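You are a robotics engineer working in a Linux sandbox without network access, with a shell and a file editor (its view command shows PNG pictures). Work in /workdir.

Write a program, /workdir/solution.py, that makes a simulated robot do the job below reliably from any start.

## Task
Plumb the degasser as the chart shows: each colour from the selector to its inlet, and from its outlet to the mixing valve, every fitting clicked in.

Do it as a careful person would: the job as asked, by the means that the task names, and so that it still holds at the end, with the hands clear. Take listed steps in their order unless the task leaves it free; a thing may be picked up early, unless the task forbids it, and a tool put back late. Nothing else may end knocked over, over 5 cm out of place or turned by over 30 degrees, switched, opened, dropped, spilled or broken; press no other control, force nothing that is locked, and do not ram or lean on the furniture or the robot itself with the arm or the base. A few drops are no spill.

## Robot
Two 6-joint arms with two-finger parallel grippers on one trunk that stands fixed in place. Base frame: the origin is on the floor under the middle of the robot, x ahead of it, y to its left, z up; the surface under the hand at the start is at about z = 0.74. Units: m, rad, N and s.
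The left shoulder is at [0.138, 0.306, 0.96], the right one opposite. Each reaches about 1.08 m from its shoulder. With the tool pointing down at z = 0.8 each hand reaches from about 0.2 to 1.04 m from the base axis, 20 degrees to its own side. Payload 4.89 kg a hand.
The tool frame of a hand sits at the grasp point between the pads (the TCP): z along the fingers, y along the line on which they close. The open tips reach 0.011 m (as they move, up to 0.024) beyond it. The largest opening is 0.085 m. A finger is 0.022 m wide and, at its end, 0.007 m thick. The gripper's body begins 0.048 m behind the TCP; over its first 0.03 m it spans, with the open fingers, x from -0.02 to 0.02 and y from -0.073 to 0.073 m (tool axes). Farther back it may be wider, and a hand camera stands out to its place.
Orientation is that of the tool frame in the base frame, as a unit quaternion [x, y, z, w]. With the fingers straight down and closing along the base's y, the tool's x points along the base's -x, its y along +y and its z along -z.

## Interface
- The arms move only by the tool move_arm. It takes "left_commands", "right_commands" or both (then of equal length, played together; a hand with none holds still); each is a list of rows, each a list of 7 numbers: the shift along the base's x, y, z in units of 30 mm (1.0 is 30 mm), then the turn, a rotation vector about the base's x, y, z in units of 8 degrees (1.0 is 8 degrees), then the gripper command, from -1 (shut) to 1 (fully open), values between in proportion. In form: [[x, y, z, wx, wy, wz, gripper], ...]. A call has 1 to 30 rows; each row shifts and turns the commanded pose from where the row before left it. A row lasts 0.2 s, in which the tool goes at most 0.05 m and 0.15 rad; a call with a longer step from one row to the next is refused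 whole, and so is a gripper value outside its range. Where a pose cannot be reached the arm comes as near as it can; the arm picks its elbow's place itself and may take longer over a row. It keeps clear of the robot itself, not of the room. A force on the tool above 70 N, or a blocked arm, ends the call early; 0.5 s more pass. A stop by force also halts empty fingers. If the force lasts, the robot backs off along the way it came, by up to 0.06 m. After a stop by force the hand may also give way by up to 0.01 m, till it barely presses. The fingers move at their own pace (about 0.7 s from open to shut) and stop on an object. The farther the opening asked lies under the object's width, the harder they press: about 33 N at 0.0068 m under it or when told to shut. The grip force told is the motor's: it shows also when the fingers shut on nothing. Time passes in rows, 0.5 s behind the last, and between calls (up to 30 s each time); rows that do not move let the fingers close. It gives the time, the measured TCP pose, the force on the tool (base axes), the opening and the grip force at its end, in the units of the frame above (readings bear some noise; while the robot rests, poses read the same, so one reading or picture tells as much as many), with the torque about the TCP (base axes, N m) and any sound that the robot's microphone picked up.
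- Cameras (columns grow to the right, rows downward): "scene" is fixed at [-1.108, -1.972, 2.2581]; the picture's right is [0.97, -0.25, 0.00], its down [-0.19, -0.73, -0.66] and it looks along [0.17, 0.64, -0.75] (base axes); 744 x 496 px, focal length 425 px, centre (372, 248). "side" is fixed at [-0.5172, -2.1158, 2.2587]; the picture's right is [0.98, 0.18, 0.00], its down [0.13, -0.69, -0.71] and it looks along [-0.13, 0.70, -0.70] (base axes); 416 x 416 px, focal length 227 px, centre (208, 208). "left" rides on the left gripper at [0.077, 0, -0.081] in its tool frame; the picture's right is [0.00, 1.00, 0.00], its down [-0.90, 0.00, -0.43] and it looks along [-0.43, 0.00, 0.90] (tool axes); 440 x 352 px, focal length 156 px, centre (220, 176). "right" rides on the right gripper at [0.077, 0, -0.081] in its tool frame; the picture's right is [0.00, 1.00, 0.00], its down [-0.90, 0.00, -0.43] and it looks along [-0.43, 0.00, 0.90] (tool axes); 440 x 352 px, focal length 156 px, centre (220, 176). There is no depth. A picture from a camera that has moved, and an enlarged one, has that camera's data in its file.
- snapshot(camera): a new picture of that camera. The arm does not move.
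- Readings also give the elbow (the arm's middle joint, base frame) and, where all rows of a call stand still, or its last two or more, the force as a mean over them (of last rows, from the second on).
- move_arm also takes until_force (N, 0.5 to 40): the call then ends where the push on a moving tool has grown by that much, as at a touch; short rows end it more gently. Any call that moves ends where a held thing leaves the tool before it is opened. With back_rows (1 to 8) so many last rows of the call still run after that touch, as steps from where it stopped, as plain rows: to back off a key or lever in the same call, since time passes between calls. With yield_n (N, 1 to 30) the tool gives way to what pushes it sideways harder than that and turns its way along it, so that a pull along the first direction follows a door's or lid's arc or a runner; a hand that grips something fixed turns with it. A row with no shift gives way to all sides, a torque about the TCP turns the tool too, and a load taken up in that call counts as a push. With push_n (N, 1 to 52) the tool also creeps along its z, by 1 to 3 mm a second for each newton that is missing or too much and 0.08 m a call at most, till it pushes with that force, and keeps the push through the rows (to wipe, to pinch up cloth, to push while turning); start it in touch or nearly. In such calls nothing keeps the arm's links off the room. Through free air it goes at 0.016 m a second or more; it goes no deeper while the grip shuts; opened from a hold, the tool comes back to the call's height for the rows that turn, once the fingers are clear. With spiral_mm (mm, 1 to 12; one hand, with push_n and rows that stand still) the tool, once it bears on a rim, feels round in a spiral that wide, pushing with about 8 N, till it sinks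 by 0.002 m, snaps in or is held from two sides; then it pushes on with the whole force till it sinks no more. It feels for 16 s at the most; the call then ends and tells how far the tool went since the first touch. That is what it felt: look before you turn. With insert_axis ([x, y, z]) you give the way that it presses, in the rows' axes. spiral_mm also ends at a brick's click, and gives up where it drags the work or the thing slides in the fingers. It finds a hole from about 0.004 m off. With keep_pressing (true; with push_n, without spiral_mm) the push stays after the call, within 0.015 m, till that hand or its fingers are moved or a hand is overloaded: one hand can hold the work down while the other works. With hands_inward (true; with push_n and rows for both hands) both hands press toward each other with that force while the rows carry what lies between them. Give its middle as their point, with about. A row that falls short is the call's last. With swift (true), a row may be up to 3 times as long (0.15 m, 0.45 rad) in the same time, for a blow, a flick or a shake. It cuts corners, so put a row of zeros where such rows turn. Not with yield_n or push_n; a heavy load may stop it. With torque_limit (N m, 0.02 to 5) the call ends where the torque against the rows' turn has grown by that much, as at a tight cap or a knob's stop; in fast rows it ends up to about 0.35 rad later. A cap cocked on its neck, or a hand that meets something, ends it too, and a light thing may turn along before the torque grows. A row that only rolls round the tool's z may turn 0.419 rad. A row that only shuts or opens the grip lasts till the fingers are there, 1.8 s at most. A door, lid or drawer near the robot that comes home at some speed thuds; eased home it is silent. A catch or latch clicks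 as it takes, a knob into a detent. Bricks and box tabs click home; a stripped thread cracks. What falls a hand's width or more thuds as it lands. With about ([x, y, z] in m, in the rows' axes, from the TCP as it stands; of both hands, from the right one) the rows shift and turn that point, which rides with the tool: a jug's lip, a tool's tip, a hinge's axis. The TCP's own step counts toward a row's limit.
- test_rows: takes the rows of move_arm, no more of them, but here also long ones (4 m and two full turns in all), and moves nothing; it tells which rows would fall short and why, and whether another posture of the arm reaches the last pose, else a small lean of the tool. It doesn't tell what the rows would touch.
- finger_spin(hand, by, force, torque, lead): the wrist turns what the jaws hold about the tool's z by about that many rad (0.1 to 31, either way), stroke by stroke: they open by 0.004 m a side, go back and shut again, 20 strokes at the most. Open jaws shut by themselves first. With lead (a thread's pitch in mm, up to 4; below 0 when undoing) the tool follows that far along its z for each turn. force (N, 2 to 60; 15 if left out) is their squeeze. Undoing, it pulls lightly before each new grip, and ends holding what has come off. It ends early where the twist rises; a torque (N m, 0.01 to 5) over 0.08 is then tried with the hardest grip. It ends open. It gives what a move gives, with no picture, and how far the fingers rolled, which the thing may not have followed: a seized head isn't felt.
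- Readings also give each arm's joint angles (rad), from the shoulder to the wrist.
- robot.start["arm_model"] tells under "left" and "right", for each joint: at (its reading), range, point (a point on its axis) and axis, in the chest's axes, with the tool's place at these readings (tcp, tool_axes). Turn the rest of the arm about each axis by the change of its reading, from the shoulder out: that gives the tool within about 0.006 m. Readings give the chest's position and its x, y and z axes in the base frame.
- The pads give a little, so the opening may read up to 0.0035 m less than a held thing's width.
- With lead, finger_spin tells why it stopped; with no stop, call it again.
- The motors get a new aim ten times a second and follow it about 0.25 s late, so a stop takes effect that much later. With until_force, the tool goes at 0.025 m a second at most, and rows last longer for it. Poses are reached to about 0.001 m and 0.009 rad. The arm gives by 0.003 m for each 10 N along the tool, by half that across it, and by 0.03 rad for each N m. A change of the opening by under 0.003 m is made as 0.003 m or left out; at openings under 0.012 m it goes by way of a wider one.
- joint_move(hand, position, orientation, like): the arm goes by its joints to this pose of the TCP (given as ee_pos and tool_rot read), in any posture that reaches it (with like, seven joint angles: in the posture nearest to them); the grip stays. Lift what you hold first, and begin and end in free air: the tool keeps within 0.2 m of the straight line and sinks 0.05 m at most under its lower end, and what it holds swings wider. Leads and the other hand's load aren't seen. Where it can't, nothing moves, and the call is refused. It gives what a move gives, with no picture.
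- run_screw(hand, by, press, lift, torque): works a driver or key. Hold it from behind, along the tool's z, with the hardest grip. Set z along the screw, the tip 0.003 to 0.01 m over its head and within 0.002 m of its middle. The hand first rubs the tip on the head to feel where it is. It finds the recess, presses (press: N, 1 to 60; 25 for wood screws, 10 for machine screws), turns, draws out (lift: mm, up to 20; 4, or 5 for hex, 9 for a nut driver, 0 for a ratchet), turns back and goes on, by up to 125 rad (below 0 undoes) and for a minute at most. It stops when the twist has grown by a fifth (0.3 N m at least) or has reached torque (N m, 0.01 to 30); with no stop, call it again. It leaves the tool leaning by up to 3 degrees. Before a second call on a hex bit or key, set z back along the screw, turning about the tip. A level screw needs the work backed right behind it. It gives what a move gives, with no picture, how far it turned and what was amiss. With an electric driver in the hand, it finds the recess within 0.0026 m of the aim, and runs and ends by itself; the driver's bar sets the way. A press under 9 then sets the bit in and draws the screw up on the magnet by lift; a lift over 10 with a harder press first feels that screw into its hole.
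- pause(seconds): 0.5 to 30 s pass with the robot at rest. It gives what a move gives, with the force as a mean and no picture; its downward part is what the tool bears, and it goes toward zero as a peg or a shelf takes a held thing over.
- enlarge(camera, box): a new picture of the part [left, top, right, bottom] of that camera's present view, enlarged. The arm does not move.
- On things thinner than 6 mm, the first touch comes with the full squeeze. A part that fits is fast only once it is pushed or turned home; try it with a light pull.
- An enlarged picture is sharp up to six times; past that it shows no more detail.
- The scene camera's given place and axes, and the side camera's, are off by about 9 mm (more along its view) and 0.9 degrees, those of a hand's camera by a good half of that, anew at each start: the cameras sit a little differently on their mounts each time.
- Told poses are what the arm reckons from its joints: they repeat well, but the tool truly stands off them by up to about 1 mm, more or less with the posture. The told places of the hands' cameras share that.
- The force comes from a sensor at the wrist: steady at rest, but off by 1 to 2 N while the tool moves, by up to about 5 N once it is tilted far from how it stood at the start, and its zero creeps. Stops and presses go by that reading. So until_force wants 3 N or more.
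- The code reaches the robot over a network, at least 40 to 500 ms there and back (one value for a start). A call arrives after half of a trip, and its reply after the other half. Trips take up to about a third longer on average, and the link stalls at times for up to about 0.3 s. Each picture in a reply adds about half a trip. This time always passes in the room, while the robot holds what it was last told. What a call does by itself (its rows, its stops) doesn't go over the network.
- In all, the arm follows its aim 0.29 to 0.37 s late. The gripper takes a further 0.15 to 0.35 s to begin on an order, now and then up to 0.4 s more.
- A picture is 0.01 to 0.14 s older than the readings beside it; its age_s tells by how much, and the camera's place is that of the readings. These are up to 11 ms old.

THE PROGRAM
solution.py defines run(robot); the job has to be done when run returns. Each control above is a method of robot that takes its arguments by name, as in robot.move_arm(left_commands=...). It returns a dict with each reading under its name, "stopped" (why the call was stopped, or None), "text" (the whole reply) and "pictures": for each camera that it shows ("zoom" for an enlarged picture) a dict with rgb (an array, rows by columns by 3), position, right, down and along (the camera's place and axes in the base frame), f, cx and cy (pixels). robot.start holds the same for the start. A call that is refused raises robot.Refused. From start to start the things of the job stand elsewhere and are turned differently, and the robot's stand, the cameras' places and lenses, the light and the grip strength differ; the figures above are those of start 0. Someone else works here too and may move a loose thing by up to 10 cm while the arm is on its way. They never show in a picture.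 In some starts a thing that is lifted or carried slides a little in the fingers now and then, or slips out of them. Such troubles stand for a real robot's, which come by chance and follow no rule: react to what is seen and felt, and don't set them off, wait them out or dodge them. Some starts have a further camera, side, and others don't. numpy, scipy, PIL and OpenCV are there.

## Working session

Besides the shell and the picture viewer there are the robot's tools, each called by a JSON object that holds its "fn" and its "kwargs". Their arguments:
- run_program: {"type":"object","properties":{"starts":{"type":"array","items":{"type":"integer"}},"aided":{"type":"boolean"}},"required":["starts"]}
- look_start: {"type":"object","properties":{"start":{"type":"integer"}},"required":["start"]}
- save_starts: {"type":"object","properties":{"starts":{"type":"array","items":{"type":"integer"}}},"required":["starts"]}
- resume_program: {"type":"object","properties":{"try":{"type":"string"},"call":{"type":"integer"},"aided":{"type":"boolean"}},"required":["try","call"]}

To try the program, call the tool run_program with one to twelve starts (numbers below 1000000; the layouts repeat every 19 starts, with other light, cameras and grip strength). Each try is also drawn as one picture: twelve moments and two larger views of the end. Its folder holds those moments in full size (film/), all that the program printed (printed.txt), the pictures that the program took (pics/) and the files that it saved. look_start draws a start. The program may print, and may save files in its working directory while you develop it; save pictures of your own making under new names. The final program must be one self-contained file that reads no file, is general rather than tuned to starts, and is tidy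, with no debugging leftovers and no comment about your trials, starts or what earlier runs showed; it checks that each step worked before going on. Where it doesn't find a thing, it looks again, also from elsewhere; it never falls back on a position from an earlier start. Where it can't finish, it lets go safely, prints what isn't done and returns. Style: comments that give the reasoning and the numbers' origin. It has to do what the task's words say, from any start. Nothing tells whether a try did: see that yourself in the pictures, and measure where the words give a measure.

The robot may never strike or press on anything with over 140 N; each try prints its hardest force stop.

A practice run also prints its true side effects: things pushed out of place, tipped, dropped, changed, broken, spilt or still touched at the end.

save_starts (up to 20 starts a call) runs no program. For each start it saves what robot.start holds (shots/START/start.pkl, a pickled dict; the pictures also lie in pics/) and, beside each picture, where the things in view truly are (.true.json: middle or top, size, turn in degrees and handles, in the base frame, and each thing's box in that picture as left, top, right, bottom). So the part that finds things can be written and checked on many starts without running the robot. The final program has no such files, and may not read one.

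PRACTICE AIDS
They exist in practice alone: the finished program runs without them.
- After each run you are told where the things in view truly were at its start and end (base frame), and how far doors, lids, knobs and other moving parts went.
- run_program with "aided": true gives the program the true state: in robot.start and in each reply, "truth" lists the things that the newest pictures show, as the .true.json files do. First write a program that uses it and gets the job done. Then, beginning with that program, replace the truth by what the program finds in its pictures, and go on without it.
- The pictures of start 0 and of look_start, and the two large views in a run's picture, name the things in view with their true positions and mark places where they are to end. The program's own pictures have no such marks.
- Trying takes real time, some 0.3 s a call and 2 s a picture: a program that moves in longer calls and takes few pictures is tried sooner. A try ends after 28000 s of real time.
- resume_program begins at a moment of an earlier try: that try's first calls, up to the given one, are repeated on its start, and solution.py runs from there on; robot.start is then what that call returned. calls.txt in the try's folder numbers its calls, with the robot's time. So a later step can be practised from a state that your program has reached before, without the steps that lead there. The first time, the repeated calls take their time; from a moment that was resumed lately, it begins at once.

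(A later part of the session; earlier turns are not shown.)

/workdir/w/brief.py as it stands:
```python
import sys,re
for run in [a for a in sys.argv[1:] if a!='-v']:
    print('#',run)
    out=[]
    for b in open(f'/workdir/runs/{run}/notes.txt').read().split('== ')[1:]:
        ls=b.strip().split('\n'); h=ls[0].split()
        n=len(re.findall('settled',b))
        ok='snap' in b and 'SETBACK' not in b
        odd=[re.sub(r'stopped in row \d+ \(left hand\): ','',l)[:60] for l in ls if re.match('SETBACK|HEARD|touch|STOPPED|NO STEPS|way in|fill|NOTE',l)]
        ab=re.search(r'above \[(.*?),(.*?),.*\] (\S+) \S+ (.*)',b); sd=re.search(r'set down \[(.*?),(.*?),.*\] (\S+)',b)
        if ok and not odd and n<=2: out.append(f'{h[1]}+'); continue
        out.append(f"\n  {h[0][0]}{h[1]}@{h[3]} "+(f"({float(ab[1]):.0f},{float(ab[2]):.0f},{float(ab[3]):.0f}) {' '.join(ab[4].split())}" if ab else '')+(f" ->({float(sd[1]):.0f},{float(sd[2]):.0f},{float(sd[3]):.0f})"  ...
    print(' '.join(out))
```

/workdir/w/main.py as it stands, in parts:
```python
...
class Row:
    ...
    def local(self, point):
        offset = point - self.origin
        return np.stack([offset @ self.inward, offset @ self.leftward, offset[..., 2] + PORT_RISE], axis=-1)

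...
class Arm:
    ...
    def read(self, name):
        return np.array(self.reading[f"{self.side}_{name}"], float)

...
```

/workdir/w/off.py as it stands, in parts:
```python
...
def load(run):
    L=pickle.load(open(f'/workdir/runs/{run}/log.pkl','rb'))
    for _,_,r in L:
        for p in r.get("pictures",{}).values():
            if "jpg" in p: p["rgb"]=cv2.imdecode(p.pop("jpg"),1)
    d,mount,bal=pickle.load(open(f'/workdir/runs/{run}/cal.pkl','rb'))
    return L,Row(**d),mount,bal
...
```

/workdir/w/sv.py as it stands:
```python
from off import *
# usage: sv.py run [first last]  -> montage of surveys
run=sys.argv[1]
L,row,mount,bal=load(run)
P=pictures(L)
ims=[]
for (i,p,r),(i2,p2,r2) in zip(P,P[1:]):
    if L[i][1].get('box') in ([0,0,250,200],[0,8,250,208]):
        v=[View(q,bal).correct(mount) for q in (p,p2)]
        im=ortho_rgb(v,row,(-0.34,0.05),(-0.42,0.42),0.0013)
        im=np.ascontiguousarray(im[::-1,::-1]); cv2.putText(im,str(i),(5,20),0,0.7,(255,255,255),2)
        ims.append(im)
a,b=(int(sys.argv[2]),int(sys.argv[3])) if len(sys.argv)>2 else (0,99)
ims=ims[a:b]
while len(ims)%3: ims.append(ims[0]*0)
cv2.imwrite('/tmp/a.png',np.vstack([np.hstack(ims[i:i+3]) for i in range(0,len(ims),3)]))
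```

```bash
cd /workdir && cat w/dbg.py w/mk.py w/e4.py w/ed.py w/d6.py w/d7.py w/off.py && python3 w/brief.py 018_start3 018_start4 018_start6 018_start7 018_start8 018_start13 018_start14 018_start15 018_start16 018_start17 018_start18 018_start20
```

```text
# ======== development only
import pickle, time
class Tap:
    def __init__(s, robot):
        s.r = robot; s.start = robot.start; s.Refused = robot.Refused; s.log = [('start', {}, {k: v for k, v in robot.start.items() if k != 'pictures'})]; s.t0 = time.time()
    def __getattr__(s, name):
        def call(**kw):
            r = getattr(s.r, name)(**kw)
            s.log.append((name, kw, r))
            if r.get('heard') and 'snap' not in str(r['heard']): note('HEARD', r['heard'], len(s.log) - 1)
            if r.get('stopped') and 'until_force' not in kw: note('STOPPED', r['stopped'], len(s.log) - 1)
            return r
        return call
    def save(s):
        for _, _, r in s.log:
            for p in r.get('pictures', {}).values():
                p['jpg'] = cv2.imencode('.png', p.pop('rgb'))[1]
        pickle.dump(s.log, open('log.pkl', 'wb')); note('real', round(time.time() - s.t0), 'cpu', round(time.process_time()))
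def note(*a):
    with open('notes.txt', 'a') as f: print(*a, file=f)
def note_fill(k, v):
    if 0.35 < v < 0.85: note('fill', k, round(float(v), 2))
def mm(v, n=1): return np.round(np.array(v) * 1000, n).tolist()
def deg(a): return round(float(np.degrees(a)), 1)
def keep_calibration(j): pickle.dump((j.row.__dict__, j.arm.mount, j.arm.balance), open('cal.pkl', 'wb'))
def truth(robot, near, row, ref=None):
    T = [t for t in robot.log[-1][2].get('truth', []) if 'fitting' in t['name']]
    if not T: return ''
    t = min(T, key=lambda t: np.linalg.norm(t['centre'] - near))
    if ref is None: return mm(row.local(np.array(t['centre']))), t.get('yaw', 0) - 90, t.get('tilt')
    d = np.array(t['centre']) - ref.centre
    return mm([d @ heading(ref.yaw), d @ heading(ref.yaw + np.pi / 2), d[2]]), round(t.get('yaw', 0) - 90 - deg(ref.yaw)), t.get('tilt')
def run(robot):
    robot = Tap(robot)
    try:
        j = Job(robot); j.run(); print('all done')
    except Unfinished as e:
        print('UNFINISHED', e)
    finally:
        robot.save()
# usage: mk.py [calrun] [extra.py]  -> solution.py with an inlined calibration for resumed tries
import sys,pickle,numpy as np
s=open('/workdir/w/main.py').read()+open('/workdir/w/dbg.py').read()
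if len(sys.argv)>1:
    d,m,b=pickle.load(open(f'/workdir/runs/{sys.argv[1]}/cal.pkl','rb'))
    s+=f"\ndef restore(j):\n    j.row=Row(np.array({d['origin'].tolist()}),{float(d['yaw'])},np.array({d['shifts'].tolist()})); j.arm.mount=np.array({m.tolist()}); j.arm.balance=np.array({b.tolist()}); keep_calibration(j)\n"
    s+=open('/workdir/w/'+sys.argv[2]).read()
open('/workdir/solution.py','w').write(s)
def run(robot):
    robot=Tap(robot); j=Job(robot); restore(j)
    try:
        j.arm.opening=GRIP_OPENING; j.arm.snapshot(); j.plumb(); print('all done')
    except Unfinished as e: print('UNFINISHED',e)
    finally: robot.save()
class Ed:
    def __init__(s,f='/workdir/w/main.py'): s.f=f; s.s=open(f).read()
    def rep(s,a,b):
        assert s.s.count(a)==1,(s.s.count(a),a)
        s.s=s.s.replace(a,b)
    def between(s,a,b,new):
        i=s.s.index(a); j=s.s.index(b,i); s.s=s.s[:i]+new+s.s[j:]
    def save(s): open(s.f,'w').write(s.s)
from off import *
L,row,mount,bal=load(sys.argv[1])
a,b=int(sys.argv[2]),int(sys.argv[3])
ims=[]
for i,p,r in pictures(L):
    if a<=i<=b:
        im=np.ascontiguousarray(p['rgb'][...,::-1]); im=cv2.resize(im,(440,352)); cv2.putText(im,f"{i} {L[i][1].get('box')}",(5,20),0,0.6,(255,255,255),2); ims.append(im)
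while len(ims)%4: ims.append(ims[0]*0)
cv2.imwrite('/tmp/a.png',np.vstack([np.hstack(ims[i:i+4]) for i in range(0,len(ims),4)]))
from off import *
L,row,mount,bal=load(sys.argv[1])
a,b,port=map(int,sys.argv[2:5])
seat=row.seat(port).centre
print('seat',seat.round(4),np.degrees(row.yaw))
for i in range(a,b):
    n,k,r=L[i]
    T=[t for t in r.get('truth',[]) if 'fitting' in t['name']]
    t=min(T,key=lambda t:np.linalg.norm(t['centre']-np.array(r['left_ee_pos']))) if T and 'left_ee_pos' in r else None
    print(i,n,len(k.get('left_commands',[])),k.get('until_force'),np.round(r.get('left_ee_pos',0),4),r.get('left_ft_force'),r.get('left_grip_width'),t and (np.round((np.array(t['centre'])-seat)*1000,1).tolist(),t.get('yaw'),t.get('tilt')),(r.get('stopped') or '')[:70])
import sys,pickle,numpy as np,cv2,time
sys.path.insert(0,'/workdir/w')
from main import *
def load(run):
    L=pickle.load(open(f'/workdir/runs/{run}/log.pkl','rb'))
    for _,_,r in L:
        for p in r.get("pictures",{}).values():
            if "jpg" in p: p["rgb"]=cv2.imdecode(p.pop("jpg"),1)
    d,mount,bal=pickle.load(open(f'/workdir/runs/{run}/cal.pkl','rb'))
    return L,Row(**d),mount,bal
def pictures(L): return [(i,list(r['pictures'].values())[0],r) for i,(n,k,r) in enumerate(L) if n in('snapshot','enlarge')]
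def ortho_rgb(views,row,ir,lr,cell=0.001,h=BODY_R):
    grid=plane_grid(row.point(0,0,h),row.inward,np.arange(*ir,cell),row.leftward,np.arange(*lr,cell))
    s=[v.sample(grid,v.rgb.astype(np.float32)) for v in views]
    c=sum(x[1].astype(np.float32) for x in s)
    return np.ascontiguousarray((sum(x[0] for x in s)/np.maximum(c,1)[...,None]).astype(np.uint8)[...,::-1])
# 018_start3
5+ 6+ 
  p1@83 (-107,106,36) low  | 3+ 
  a7@145 (-82,238,6) lean8 ->(-134,250,10)  | 
  a4@163 (-80,-238,-15) lean8 ->(-236,-226,-15)  | 11+ 10+ 
  a4@245 (-217,-202,52) crowded lean8 ->(-250,-171,26) way in [8.0, 0.0, 0.0] | 8+ 
  a7@297 (-133,249,17) lean8 ->(-163,243,15)  | 0+ 4+ 9+ 
  a2@416 (-92,291,1) lean8 ->(-119,285,0)  | 7+ 2+
# 018_start4
5+ 6+ 
  a7@73 (-94,235,-30) lean8 ->(-134,259,-26)  | 0+ 1+ 3+ 
  a4@182 (-91,-256,-5) lean8 ->(-119,-262,-5)  | 
  a11@200 (-145,-158,-12) lean8 ->(-148,-200,-10)  | 
  a10@216 (-43,-80,3) lean8 ->(-105,-80,-0)  | 8+ 11+ 10+ 4+ 9+ 
  a2@394 (-82,280,-21) lean8 ->(-105,304,-20)  | 7+ 2+
# 018_start6

  a6@19 (-69,-1,2) lean8 ->(-105,-19,0)  | 5+ 
  a7@63 (-113,253,5) lean8 ->(-134,265,5)  | 0+ 1+ 3+ 
  a10@166 (-67,-55,2) lean8 ->(-105,-73,0)  | 6+ 8+ 
  a4@241 (-67,-246,-3) lean8 ->(-119,-258,-5)  | 
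  a4@257 (-110,-260,-37) crowded lean8 ->(-178,-272,-26)  | 11+ 10+ 4+ 7+ 2+ 
  p9@425 (-94,-188,-84) crowded lean8 way in [-8.0, -4.0, -0.0]; touch [0.0, 0.3, 1.9] [-1.2  0.5  2.3]; SETBACK the fingers shut on nothing | 
  p9@444 (-95,-131,112) crowded TUBE ->(-105,-179,112) NOTE pinch [-76.0, -173.0, 23.0] 7.4; touch [0.3, -0.5, 3.3] [-0.5 -0.3  3.4] | 
  p9@459 (-76,-227,-56) crowded HIGH way in [-20.0, 8.0, 0.0]; touch [-0.1, 0.7, 3.4] [-1.5  0.8  1.8]; SETBACK the fingers shut on nothing | 
  p9@478 (-70,-224,-50) crowded TUBE ->(-105,-230,-50) NOTE pinch [-87.0, -121.0, 23.0] 1.4; touch [-0.2, 0.4, 1.0] [-0.8  0.7  1.3]; NOTE drag stopped the force on the tool changed by as much a | 
  p9@494 (-84,-210,-41) crowded lean8 ->(-119,-216,-26) way in [-12.0, -4.0, -0.0] | 9+
# 018_start7
5+ 6+ 3+ 
  a7@109 (-84,252,8) lean8 ->(-105,270,10)  | 0+ 1+ 
  a4@183 (-86,-259,-17) lean8 ->(-119,-271,-20)  | 11+ 10+ 8+ 4+ 9+ 
  a2@353 (-92,306,8) lean8 ->(-119,306,10)  | 7+ 2+
# 018_start8
5+ 6+ 
  p1@72 (-46,64,-37) lean20 ->(-105,64,-26)  | 3+ 
  p1@121 (-64,77,-12) crowded lean30 ->(-105,53,-10) way in [-0.0, -4.0, 0.0] | 1+ 
  a7@173 (-85,268,-18) crowded lean8 ->(-105,286,-15) way in [0.0, 4.0, 0.0] | 
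  p0@194 (-36,192,-61) TUBE ->(-105,156,-61) NOTE pinch [-84.0, 189.0, 23.0] 0.2; touch [0.1, 0.5, 0.9] [ 0.1 -0.6  0.9]; NOTE drag stopped the force on the tool changed by as much a | 
  p0@209 (-26,193,-31) lean30 touch [-3.1, 0.9, 5.9] [ 0.9 -1.  -0.5]; SETBACK something lies under a finger | 
  p0@222 (-26,192,-31) TUBE ->(-105,246,-31) NOTE pinch [-115.0, 226.0, 23.0] 0.9; touch [-0.4, 0.2, 0.9] [-0.5 -0.7  1.1] | 
  a4@237 (-112,-254,8) lean8 ->(-134,-207,5)  | 11+ 10+ 
  a4@317 (-134,-206,14) lean8 ->(-105,-152,10)  | 8+ 
  p0@369 (-101,259,-18) crowded lean8 ->(-119,241,-15) touch [-0.3, -0.7, 2.2] [-0.3 -0.1  0. ] | 0+ 
  p9@421  SETBACK out of reach | 
  p9@426  SETBACK out of reach | 
  p9@431  SETBACK out of reach | 
  p4@436 (-105,-155,22) crowded lean8 ->(-134,-107,20) way in [4.0, 8.0, 0.0] | 
  p9@453  SETBACK out of reach | 
  p4@458 (-134,-106,35) crowded HIGH ->(-105,-130,26) way in [4.0, -16.0, 0.0]; SETBACK the fingers hold something else | 
  a2@479 (-68,320,-18) lean8 ->(-105,320,-15)  | 7+ 2+ 
  p9@559  SETBACK out of reach | 
  p4@564 (-104,-129,26) crowded lean8 ->(-119,-93,25) way in [-0.0, -4.0, 0.0] | 
  p9@585  SETBACK out of reach | 
  p4@590 (-120,-93,36) crowded HIGH OK way in [-4.0, 12.0, 0.0] | 9+
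# 018_start13
5+ 6+ 
  a0@84 (-113,171,12) lean8 ->(-134,207,10)  | 1+ 3+ 
  a4@163 (-49,-251,12) lean8 ->(-105,-269,10)  | 11+ 10+ 
  a9@239 (-39,-304,13) lean8 ->(-105,-316,10)  | 8+ 
  a2@284 (-70,298,-25) lean8 ->(-105,292,-25)  | 
  a7@303 (-93,250,-25) lean8 ->(-119,261,-25)  | 0+ 7+ 2+ 
  p4@424 (-104,-268,15) crowded lean8 ->(-134,-286,10)  | 4+ 9+
# 018_start14
5+ 6+ 8+ 
  p10@115 (-37,-59,-2) lean30 ->(-105,-41,-0)  | 10+ 
  a7@159 (-79,231,-1) lean8 ->(-134,255,-0)  | 
  a0@178 (-144,160,6) lean8 ->(-148,202,5)  | 1+ 3+ 0+ 
  a4@283 (-130,-236,30) lean8 ->(-148,-254,26)  | 11+ 4+ 9+ 
  a2@394 (-81,286,-5) lean8 ->(-105,298,-5)  | 
  p7@411 (-132,254,6) low ->(-105,-21,5) SETBACK the fitting jams in the port | 2+ 
  p7@486 (-108,-36,-22) crowded HIGH OK way in [-4.0, 0.0, 0.0] |
# 018_start15
5+ 6+ 0+ 1+ 3+ 
  a4@164 (-92,-238,-32) lean8 ->(-119,-214,-26)  | 
  a11@179 (-82,-188,-2) lean8 ->(-105,-164,-0)  | 10+ 
  p8@225 (-86,-140,-10) low touch [-0.2, 0.2, 3.8] [-1.6  0.   1.4]; SETBACK something lies under a finger | 
  p8@241 (-86,-140,-10) TUBE ->(-105,-122,-10) NOTE pinch [-160.0, -125.0, 23.0] 0.3; touch [-0.2, -0.1, 0.9] [0.3 0.3 1. ] | 8+ 
  a4@292 (-81,-255,-51) lean8 ->(-221,-237,-26)  | 
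  p11@312 (-100,-168,5) crowded lean8 ->(-105,-144,5)  | 11+ 4+ 
  p9@385 (-192,-221,-99) lean8 ->(-192,-197,-26)  | 9+ 
  a2@435 (-65,316,-38) lean8 ->(-105,316,-26)  | 7+ 2+
# 018_start16
5+ 6+ 10+ 8+ 
  a7@146 (-118,240,-32) lean8 ->(-134,264,-26)  | 0+ 1+ 3+ 
  a4@255 (-111,-259,-0) lean8 ->(-134,-271,0)  | 11+ 4+ 9+ 
  a2@368 (-90,286,-32) lean8 ->(-119,298,-26)  | 7+ 2+
# 018_start17
5+ 6+ 
  p1@74 (-85,71,-16) crowded lean8 ->(-105,59,-15)  | 3+ 
  p1@119 (-34,65,12) lean30 ->(-105,47,10)  | 1+ 
  a7@165 (-44,273,17) lean8 ->(-105,267,20)  | 0+ 
  a4@218 (-46,-232,-15) lean8 ->(-119,-148,-15)  | 
  p10@237 (-82,-89,-26) crowded lean8 touch [-0.1, -0.2, 5.6] [-0.7  0.7 -0.5]; SETBACK something lies under a finger | 
  p10@251 (-82,-89,-26) crowded TUBE ->(-105,-77,-26) NOTE pinch [-122.0, -68.0, 23.0] 0.0; touch [0.3, 0.4, 0.5] [0.  0.7 0.1] | 10+ 
  p8@301 (-86,-115,16) crowded lean8 touch [-0.8, -0.2, 5.2] [-0.2  0.6 -0.9]; SETBACK something lies under a finger | 
  p8@313 (-86,-115,16) TUBE ->(-105,-97,16) NOTE pinch [-154.0, -134.0, 23.0] 0.4 | 8+ 
  a9@353 (-63,-284,-18) lean8 ->(-105,-265,-20)  | 
  p11@369 (-65,-132,24) crowded lean30 ->(-105,-120,25) way in [-0.0, 4.0, 0.0] | 11+ 4+ 9+ 
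  a2@483 (-61,324,15) lean8 ->(-105,306,15)  | 7+ 2+
# 018_start18
5+ 6+ 
  a7@80 (-141,228,1) lean8 ->(-163,198,-0)  | 0+ 1+ 
  a7@162 (-162,198,-0) lean8 ->(-221,150,-0)  | 
  a4@181 (-63,-258,-8) lean8 ->(-105,-270,-5)  | 
  a11@200 (-53,-191,-3) lean8 ->(-105,-227,-5)  | 10+ 8+ 11+ 
  a7@315 (-218,149,-12) crowded lean8 ->(-235,101,-10) way in [12.0, 12.0, 0.0] | 
  p3@332 (-178,96,-3) crowded lean8 ->(-148,114,-0) way in [12.0, 12.0, 0.0] | 3+ 2+ 
  p7@417 (-203,128,-45) crowded lean8 ->(-221,110,-26) way in [-12.0, 4.0, 0.0]; NOTE drag stopped the force on the tool changed by as much a | 7+ 
  a9@466 (-71,-311,-8) lean8 ->(-105,-305,-10)  | 4+ 9+
# 018_start20
5+ 6+ 0+ 
  a2@104 (-126,208,2) lean8 ->(-105,225,5)  | 1+ 
  a2@151 (-104,225,5) crowded lean8 ->(-105,297,5)  | 3+ 
  a10@197 (-66,-74,1) lean8 ->(-105,-80,0)  | 8+ 
  a4@244 (-63,-236,17) lean8 ->(-105,-266,15)  | 
  a11@260 (-56,-194,9) lean8 ->(-105,-224,5)  | 
  p10@278 (-104,-81,-0) crowded lean8 ->(-105,-147,0) way in [-0.0, 8.0, 0.0] | 10+ 
  a4@321 (-104,-263,9) lean8 ->(-134,-257,5)  | 
  a9@339 (-48,-288,18) lean8 ->(-105,-282,15)  | 11+ 
  p7@393 (-108,173,-10) crowded lean8 ->(-134,107,-10) way in [8.0, -4.0, 0.0] | 2+ 4+ 9+ 
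  p7@502 (-134,108,-22) crowded HIGH way in [8.0, 4.0, 0.0]; SETBACK the fingers shut on nothing | 
  p7@517 (-133,109,-25) crowded TUBE ->(-119,133,-25) NOTE pinch [-170.0, 126.0, 23.0] 1.3; touch [-0.3, -0.1, 1.1] [-1.   1.1  1.2] | 
  p7@532 (-125,125,-35) crowded lean8 ->(-105,89,-26) way in [-4.0, -12.0, -0.0] | 7+
```

```bash
cd /workdir && sed -n '/== port 1 /,/== port 3/p' runs/018_start3/notes.txt; ls runs/018_start3; cat runs/018_start3/printed.txt | head -20; cd w; python3 d7.py 018_start3 90 118 1
```

```text
== port 1 call 83 seated [5, 6] 
above [-106.7, 106.3, 7.2] 35.6 0.92  low
lying [-106.8, 106.2, 7.3] 35.8 1.7 0.9 ([-106.9, 105.1, 6.8], 35.0, 90)
  settled [0.5, -0.3, -0.4]
grip 13.9 37.2 [-0.4  -0.42  0.18] [-0.0, -0.1, -0.4]
hand 0.83 0.0 ([-0.6, -0.6, -0.2], 0, 90)
  settled [-0.1, -0.4, -0.1]
push 8.6 [0.2 0.1 0. ]  13.9
push 7.5 [-2.3 -0.3 -1.7]  13.9
push 6.0 [-5.1 -2.3 -1.5]  13.9
push 5.2 [-8.1 -2.5 -0.9]  13.9
push 4.3 [-13.7   0.8   0.5]  13.9
push 3.8 [-17.    1.1   1.1]  13.9
push 3.0 [-22.9  -0.9   1.4]  13.9
push 2.4 [-25.5  -1.    1.5]  13.9
push 1.0 [-26.6  -0.9   0.1]  13.7
push -1.4 [-27.8  -0.7   0.3]  13.7
push -1.1 [-4.1 -2.2 -6.5]  13.7
push -1.0 [-2.6  0.4 -4.9]  13.7
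push -0.9 [-0.7  0.6 -3.5]  13.7
== port 3 call 118 seated [1, 5, 6] 
cal.pkl
calls.txt
film
film.png
log.pkl
notes.txt
pics
printed.txt
solution.py
all done
seat [0.6118 0.2969 0.7882] 0.0209119201811654
90 move_arm 2 None [0.5078 0.1699 0.7779] [-0.1, -0.3, -0.2] 0.0204 ([-95.8, -120.9, -41.2], 125.0, 90) 
91 move_arm 2 None [0.5067 0.1709 0.7791] [-0.3, -0.4, -0.4] 0.0209 ([-95.8, -120.9, -41.2], 125.0, 90) 
92 move_arm 6 4 [0.509  0.1717 0.7662] [-0.7, -0.4, 0.2] 0.0204 ([-95.8, -120.9, -41.2], 125.0, 90) 
93 move_arm 3 None [0.509  0.1718 0.7663] [-0.6, -0.5, 0.2] 0.0139 ([-95.8, -120.9, -41.2], 126.0, 90) 
94 enlarge 0 None 0 None None None 
95 move_arm 30 5 [0.5315 0.2532 0.8318] [-0.3, -0.4, -0.3] 0.0139 ([-72.8, -41.9, 23.8], 102.0, 98) 
96 move_arm 24 5 [0.5884 0.2964 0.8072] [-0.2, -0.5, -0.3] 0.0139 ([-15.8, 0.1, -1.2], 89.0, 98) 
97 move_arm 2 None [0.59   0.2973 0.8074] [-0.6, -0.5, -0.3] 0.0139 ([-13.8, 0.1, -1.2], 89.0, 98) 
98 move_arm 3 None [0.5899 0.2973 0.8074] [-0.5, -0.6, -0.5] 0.0139 ([-13.8, 0.1, -1.2], 89.0, 98) 
99 move_arm 8 None [0.5943 0.297  0.8069] [-0.2, -0.6, -0.2] 0.0139 ([-9.8, 0.1, -1.2], 89.0, 98) 
100 move_arm 5 None [0.5954 0.2964 0.8068] [-3.2, -0.9, -2.3] 0.0139 ([-8.8, 0.1, -1.2], 89.0, 97) 
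101 move_arm 5 None [0.5969 0.2962 0.8059] [-5.8, -3.1, -1.9] 0.0139 ([-6.8, -0.9, -2.2], 89.0, 96) 
102 move_arm 5 None [0.5977 0.2962 0.8057] [-9.0, -3.0, -1.0] 0.0139 ([-5.8, -0.9, -2.2], 89.0, 96) 
103 move_arm 5 None [0.5986 0.2962 0.806 ] [-14.2, 0.3, 0.3] 0.0139 ([-5.8, -0.9, -2.2], 89.0, 96) 
104 move_arm 5 None [0.5991 0.2961 0.8061] [-17.5, 0.5, 0.8] 0.0139 ([-4.8, -0.9, -2.2], 89.0, 95) 
105 move_arm 5 None [0.5999 0.2961 0.8062] [-23.6, -1.5, 1.0] 0.0139 ([-4.8, -0.9, -2.2], 89.0, 95) 
106 move_arm 5 None [0.6005 0.2962 0.806 ] [-26.0, -1.6, 1.1] 0.0139 ([-3.8, -0.9, -2.2], 89.0, 96) 
107 move_arm 5 None [0.6019 0.2962 0.8059] [-27.3, -1.5, -0.1] 0.0137 ([-3.8, -0.9, -2.2], 89.0, 96) 
108 move_arm 5 None [0.6043 0.2961 0.8053] [-28.3, -1.5, 0.0] 0.0137 ([-3.8, -0.9, -2.2], 89.0, 97) 
109 move_arm 10 None [0.604  0.2962 0.8049] [-4.9, -2.8, -6.8] 0.0137 ([-3.8, -0.9, -2.2], 89.0, 98) 
110 move_arm 4 None [0.6039 0.2961 0.8049] [-3.1, -0.3, -5.2] 0.0137 ([-3.8, -0.9, -2.2], 89.0, 98) 
111 move_arm 4 None [0.6038 0.296  0.8048] [-1.2, 0.0, -3.8] 0.0137 ([-3.8, -0.9, -2.2], 89.0, 98) 
112 move_arm 3 None [0.6035 0.296  0.8057] [-0.3, -0.1, -0.7] 0.0216 ([-4.8, -0.9, -1.2], 90.0, 93) 
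113 move_arm 4 None [0.5958 0.2958 0.8439] [-0.1, -0.5, -0.6] 0.0216 ([-4.8, -0.9, -1.2], 90.0, 93) 
114 move_arm 2 None [0.5846 0.2971 0.8999] [-0.2, -0.5, -0.4] 0.0216 ([-4.8, -0.9, -1.2], 90.0, 93) 
115 move_arm 8 None [0.5106 0.0701 1.0798] [0.4, -0.2, -0.2] 0.0216 ([0.2, -207.9, -0.2], 90.0, 90) 
116 enlarge 0 None 0 None None None 
117 enlarge 0 None 0 None None None 
```

```bash
cd /workdir && python3 - <<'E'
import glob,re
tot=0
for f in sorted(glob.glob('runs/01[2-8]*/notes.txt')):
    for b in open(f).read().split('== ')[1:]:
        if 'push' in b:
            tot+=1
            if 'snap' not in b:
                ps=re.findall(r'push (\S+) \[\s*(\S+)',b)
                print(f,b.split('\n')[0][:20],'SETBACK' in b, ps[-6:])
print(tot)
E
sed -n '/== port 7 call 411/,/== port 2/p' runs/018_start14/notes.txt; cd w; python3 d7.py 018_start14 418 445 7
```

```text
runs/017_start11/notes.txt port 3 call 21 seate True [('4.8', '-0.7'), ('8.9', '-0.8'), ('8.8', '-6.6'), ('8.6', '-12.8'), ('8.8', '-2.9'), ('8.9', '-1.2')]
runs/018_start14/notes.txt port 7 call 411 seat True [('5.0', '-20.4'), ('4.5', '-24.3'), ('3.6', '-29.1'), ('3.9', '-6.2'), ('4.1', '-2.3'), ('4.5', '-1.2')]
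runs/018_start3/notes.txt port 1 call 83 seate False [('2.4', '-25.5'), ('1.0', '-26.6'), ('-1.4', '-27.8'), ('-1.1', '-4.1'), ('-1.0', '-2.6'), ('-0.9', '-0.7')]
277
== port 7 call 411 seated [0, 1, 3, 4, 5, 6, 8, 9, 10, 11] 
above [-131.8, 253.8, 6.7] 5.9 0.9  low
lying [-131.8, 254.1, 7.4] 6.0 -1.3 0.86 ([-131.6, 253.7, 6.0], 6.0, 90)
  settled [0.6, -0.7, -0.1]
grip 14.1 31.0 [0.18 0.44 0.74] [0.6, -0.4, -0.2]
hand 0.82 0.0 ([0.2, 0.1, -1.0], 0, 90)
  settled [0.2, -0.1, -0.3]
push 8.5 [ 0.1 -0.1  0.3]  13.1
push 7.7 [-3.5 -0.3 -0.9]  13.1
push 6.8 [-5.9 -0.3 -0.4]  13.1
push 6.4 [-11.2   0.3   2.9]  13.1
push 5.7 [-15.1  -0.    2.3]  13.1
push 5.0 [-20.4   0.4   3.2]  13.1
push 4.5 [-24.3   0.8   3.6]  13.1
push 3.6 [-29.1   1.1   4.4]  13.1
push 3.9 [-6.2 -1.5 -3.7]  13.1
push 4.1 [-2.3 -1.2 -3.3]  13.1
push 4.5 [-1.2 -0.6 -2.8]  13.1
SETBACK the fitting jams in the port
set down [-105.0, -21.0, 7.0] 5.0
== port 2 call 453 seated [0, 1, 3, 4, 5, 6, 8, 9, 10, 11] 
seat [0.5615 0.0632 0.789 ] -0.01628591229748754
418 move_arm 2 None [0.4292 0.3728 0.7784] [0.4, 0.4, 0.3] 0.0208 ([-120.5, 310.8, -42.0], 96.0, 90) 
419 move_arm 2 None [0.4291 0.3739 0.7795] [0.4, 0.1, 0.1] 0.0208 ([-120.5, 310.8, -42.0], 96.0, 90) 
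420 move_arm 6 4 [0.4328 0.373  0.7672] [0.3, 0.4, 0.8] 0.0208 ([-120.5, 310.8, -42.0], 96.0, 90) 
421 move_arm 3 None [0.4327 0.373  0.7672] [0.1, 0.0, 0.9] 0.0141 ([-120.5, 310.8, -42.0], 96.0, 90) 
422 enlarge 0 None 0 None None None 
423 move_arm 30 5 [0.4472 0.2966 0.8317] [0.3, 0.1, 0.1] 0.0134 ([-105.5, 233.8, 20.0], 95.0, 100) 
424 move_arm 30 5 [0.4741 0.1524 0.8321] [0.0, 0.3, -0.4] 0.0131 ([-78.5, 88.8, 21.0], 92.0, 100) 
425 move_arm 30 5 [0.5265 0.066  0.8079] [0.0, 0.3, 0.2] 0.0131 ([-26.5, 2.8, -4.0], 91.0, 100) 
426 move_arm 3 5 [0.5355 0.0659 0.8081] [0.0, 0.0, 0.4] 0.0131 ([-17.5, 2.8, -4.0], 91.0, 100) 
427 move_arm 3 None [0.5398 0.0638 0.8079] [0.1, 0.5, 0.2] 0.0131 ([-13.5, 0.8, -4.0], 90.0, 100) 
428 move_arm 2 None [0.5408 0.0626 0.808 ] [0.2, 0.3, -0.1] 0.0131 ([-12.5, -0.2, -4.0], 90.0, 100) 
429 move_arm 2 None [0.5401 0.0633 0.8085] [0.0, 0.3, 0.0] 0.0131 ([-12.5, -0.2, -3.0], 90.0, 100) 
430 move_arm 3 None [0.5401 0.0632 0.8085] [-0.3, 0.2, 0.1] 0.0131 ([-12.5, -0.2, -3.0], 90.0, 100) 
431 move_arm 8 None [0.5448 0.0635 0.809 ] [-0.2, 0.1, 0.4] 0.0131 ([-7.5, -0.2, -3.0], 90.0, 100) 
432 move_arm 5 None [0.5456 0.0632 0.8081] [-4.0, -0.2, -1.0] 0.0131 ([-7.5, -0.2, -4.0], 90.0, 98) 
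433 move_arm 5 None [0.5465 0.0634 0.8081] [-6.3, 0.0, -0.4] 0.0131 ([-6.5, -0.2, -4.0], 90.0, 98) 
434 move_arm 5 None [0.5469 0.0633 0.8082] [-11.3, 0.7, 3.0] 0.0131 ([-6.5, -0.2, -4.0], 90.0, 98) 
435 move_arm 5 None [0.5476 0.0631 0.8085] [-15.4, 0.2, 2.4] 0.0131 ([-5.5, -0.2, -4.0], 90.0, 97) 
436 move_arm 5 None [0.5483 0.0631 0.8085] [-20.9, 0.5, 3.4] 0.0131 ([-5.5, -0.2, -3.0], 90.0, 97) 
437 move_arm 5 None [0.5488 0.0631 0.8087] [-24.9, 1.2, 3.7] 0.0131 ([-4.5, -0.2, -3.0], 90.0, 97) 
438 move_arm 5 None [0.5497 0.0634 0.8088] [-29.7, 1.3, 4.2] 0.0131 ([-4.5, -0.2, -3.0], 90.0, 97) 
439 move_arm 11 None [0.5494 0.0634 0.8086] [-6.4, -1.1, -3.5] 0.0131 ([-4.5, -0.2, -3.0], 90.0, 98) 
440 move_arm 4 None [0.5492 0.0634 0.8086] [-2.5, -0.9, -3.4] 0.0131 ([-4.5, -0.2, -3.0], 90.0, 98) 
441 move_arm 3 None [0.5488 0.0632 0.8094] [-1.4, -0.3, -1.8] 0.0131 ([-4.5, -0.2, -3.0], 90.0, 96) 
442 move_arm 6 None [0.5383 0.0631 0.8101] [0.2, 0.2, -0.1] 0.0131 ([-15.5, -0.2, -2.0], 90.0, 95) 
443 move_arm 3 12 [0.5345 0.063  0.8103] [0.8, 0.2, -0.3] 0.0131 ([-18.5, -0.2, -3.0], 90.0, 95) 
444 move_arm 3 None [0.5138 0.0631 0.8324] [0.5, 0.1, -0.1] 0.0131 ([-39.5, -0.2, 20.0], 90.0, 95) 
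```

```bash
cd /workdir/w && python3 - <<'E'
from off import *
L,row,mount,bal=load('018_start8')
print(row.origin,np.degrees(row.yaw))
for i in range(419,426):
    n,k,r=L[i]
    print(i,n,r.get('left_ee_pos'),r['text'][:400] if n=='move_arm' else '')
for t in L[422][2].get('truth',[]): print(t['name'],np.round(row.local(np.array(t['centre']))*1000) if 'centre' in t else '',t.get('yaw'))
E
python3 sv.py 018_start8 380 640
```

```text
[0.72166212 0.06982625 0.7877841 ] -0.0021415228657269865
419 enlarge None 
420 enlarge None 
421 move_arm [0.6913, -0.2321, 0.9024] clock: 687.3
left_ee_pos: [0.6913, -0.2321, 0.9024]
left_tool_rot: [0.001, 1.0, -0.003, 0.002]
left_ft_force: [-0.5, -0.5, 0.2]
left_ft_torque: [0.05, -0.06, 0.0]
left_grip_width: 0.0203
left_grip_force: 0.1
left_joint angles: [0.653, 1.333, 0.0, 0.019, 1.36, 1.569, 0.651]
left_elbow: [0.3841, 0.1628, 1.0602]
left hand out of reach, approached as far as the arm can: row 10 (row 10: joint 3 at its 
422 move_arm [0.6911, -0.232, 0.9028] clock: 688.6
left_ee_pos: [0.6911, -0.232, 0.9028]
left_tool_rot: [0.001, 1.0, -0.003, 0.002]
left_ft_force: [-0.4, -0.3, 0.3]
left_mean force: [-0.56, -0.51, 0.46]
left_ft_torque: [0.03, -0.03, 0.0]
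left_grip_width: 0.0203
left_grip_force: 0.0
left_joint angles: [0.653, 1.333, 0.0, 0.021, 1.36, 1.569, 0.651]
left_elbow: [0.3841, 0.1628, 1.0602]
right_ee_pos: [0.3606, -0.7002, 1.1199]
right_tool_r
423 move_arm [0.6081, 0.0693, 1.0793] clock: 691.4
left_ee_pos: [0.6081, 0.0693, 1.0793]
left_tool_rot: [0.001, 1.0, -0.001, 0.001]
left_ft_force: [-0.4, -0.2, 0.4]
left_ft_torque: [0.0, -0.05, -0.02]
left_grip_width: 0.0203
left_grip_force: 0.0
left_joint angles: [0.361, 0.351, 0.0, 1.318, 1.67, 1.569, 0.36]
left_elbow: [0.1939, 0.362, 1.359]
right_ee_pos: [0.3606, -0.7002, 1.1199]
right_tool_rot: [0.0, 1.0, 0.001, 0.001]
right_ft_fo
424 enlarge None 
425 enlarge None 
red tube [-117.  185.   24.] None
red fitting [-10. 262.  48.] 90.0
red fitting [-11.  96.  48.] 88.0
yellow tube [-119.  123.   26.] None
yellow fitting [-11. 227.  47.] 87.0
yellow fitting [-10.  19.  48.] 90.0
blue tube [-201.  340.    3.] None
blue fitting [-68. 321.   7.] 73.0
blue fitting [-104.  286.    7.] 80.0
red tube [-221. -250.    3.] None
red fitting [-104. -155.    7.] 112.0
red fitting [-104. -308.    7.] 98.0
yellow tube [-118. -115.   24.] None
yellow fitting [-10. -19.  48.] 90.0
yellow fitting [ -10. -226.   48.] 90.0
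blue tube [-124. -181.   23.] NoneTraceback (most recent call last):
  File "/workdir/w/sv.py", line 16, in <module>
    cv2.imwrite('/tmp/a.png',np.vstack([np.hstack(ims[i:i+3]) for i in range(0,len(ims),3)]))
                             ~~~~~~~~~^^^^^^^^^^^^^^^^^^^^^^^^^^^^^^^^^^^^^^^^^^^^^^^^^^^^^^
    return _nx.concatenate(arrs, 0, dtype=dtype, casting=casting)
           ~~~~~~~~~~~~~~~^^^^^^^^^^^^^^^^^^^^^^^^^^^^^^^^^^^^^^^
ValueError: need at least one array to concatenate
```

```bash
cd /workdir/w && python3 - <<'E'
import pickle,numpy as np
from scipy.spatial.transform import Rotation as R
from scipy.optimize import least_squares
from main import tool_rotation
s=pickle.load(open('/workdir/shots/0/start.pkl','rb'))
m=s['arm_model']['left']
print({k:(v if k!='joints' else '') for k,v in m.items()} if isinstance(m,dict) else m)
E
cat sv.py; ls ../shots
```

```text
{'at': [-0.59882, -0.36495, 0.0, 2.10207, 1.73782, 1.57045, -0.59865], 'range': [[-2.96706, 2.96706], [-1.65806, 1.95477], [0.0, 0.0], [0.03491, 2.86234], [-1.15192, 4.76475], [-2.96706, 2.96706], [-3.05433, 3.05433]], 'point': [[0.06, 0.42, 0.0], [0.1378, 0.306, 0.0], [0.1378, 0.306, 0.0], [-0.0614, 0.3287, 0.397], [0.258, 0.5466, 0.3321], [0.3295, 0.4417, 0.3321], [0.4122, 0.4981, 0.2322]], 'axis': [[0.0, 0.0, -1.0], [-0.5636, 0.826, 0.0], [0.0, 0.0, 0.0], [-0.5636, 0.826, 0.0], [0.5636, -0.826, 0.0], [0.826, 0.5636, 0.0008], [-0.0008, -0.0002, 1.0]], 'slides': [False, False, False, False, False, False, False], 'tcp': [0.4123, 0.4981, 0.0901], 'tool_axes': [[-1.0, -0.0002, -0.0008], [-0.0002, 1.0, 0.0002], [0.0008, 0.0002, -1.0]]}
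from off import *
# usage: sv.py run [first last]  -> montage of surveys
run=sys.argv[1]
L,row,mount,bal=load(run)
P=pictures(L)
ims=[]
for (i,p,r),(i2,p2,r2) in zip(P,P[1:]):
    if L[i][1].get('box') in ([0,0,250,200],[0,8,250,208]):
        v=[View(q,bal).correct(mount) for q in (p,p2)]
        im=ortho_rgb(v,row,(-0.34,0.05),(-0.42,0.42),0.0013)
        im=np.ascontiguousarray(im[::-1,::-1]); cv2.putText(im,str(i),(5,20),0,0.7,(255,255,255),2)
        ims.append(im)
a,b=(int(sys.argv[2]),int(sys.argv[3])) if len(sys.argv)>2 else (0,99)
ims=ims[a:b]
while len(ims)%3: ims.append(ims[0]*0)
cv2.imwrite('/tmp/a.png',np.vstack([np.hstack(ims[i:i+3]) for i in range(0,len(ims),3)]))
0
1
10
11
12
13
14
15
16
17
18
19
2
20
21
22
23
24
25
26
27
28
29
3
30
31
32
33
34
35
36
37
4
5
6
7
8
9
```

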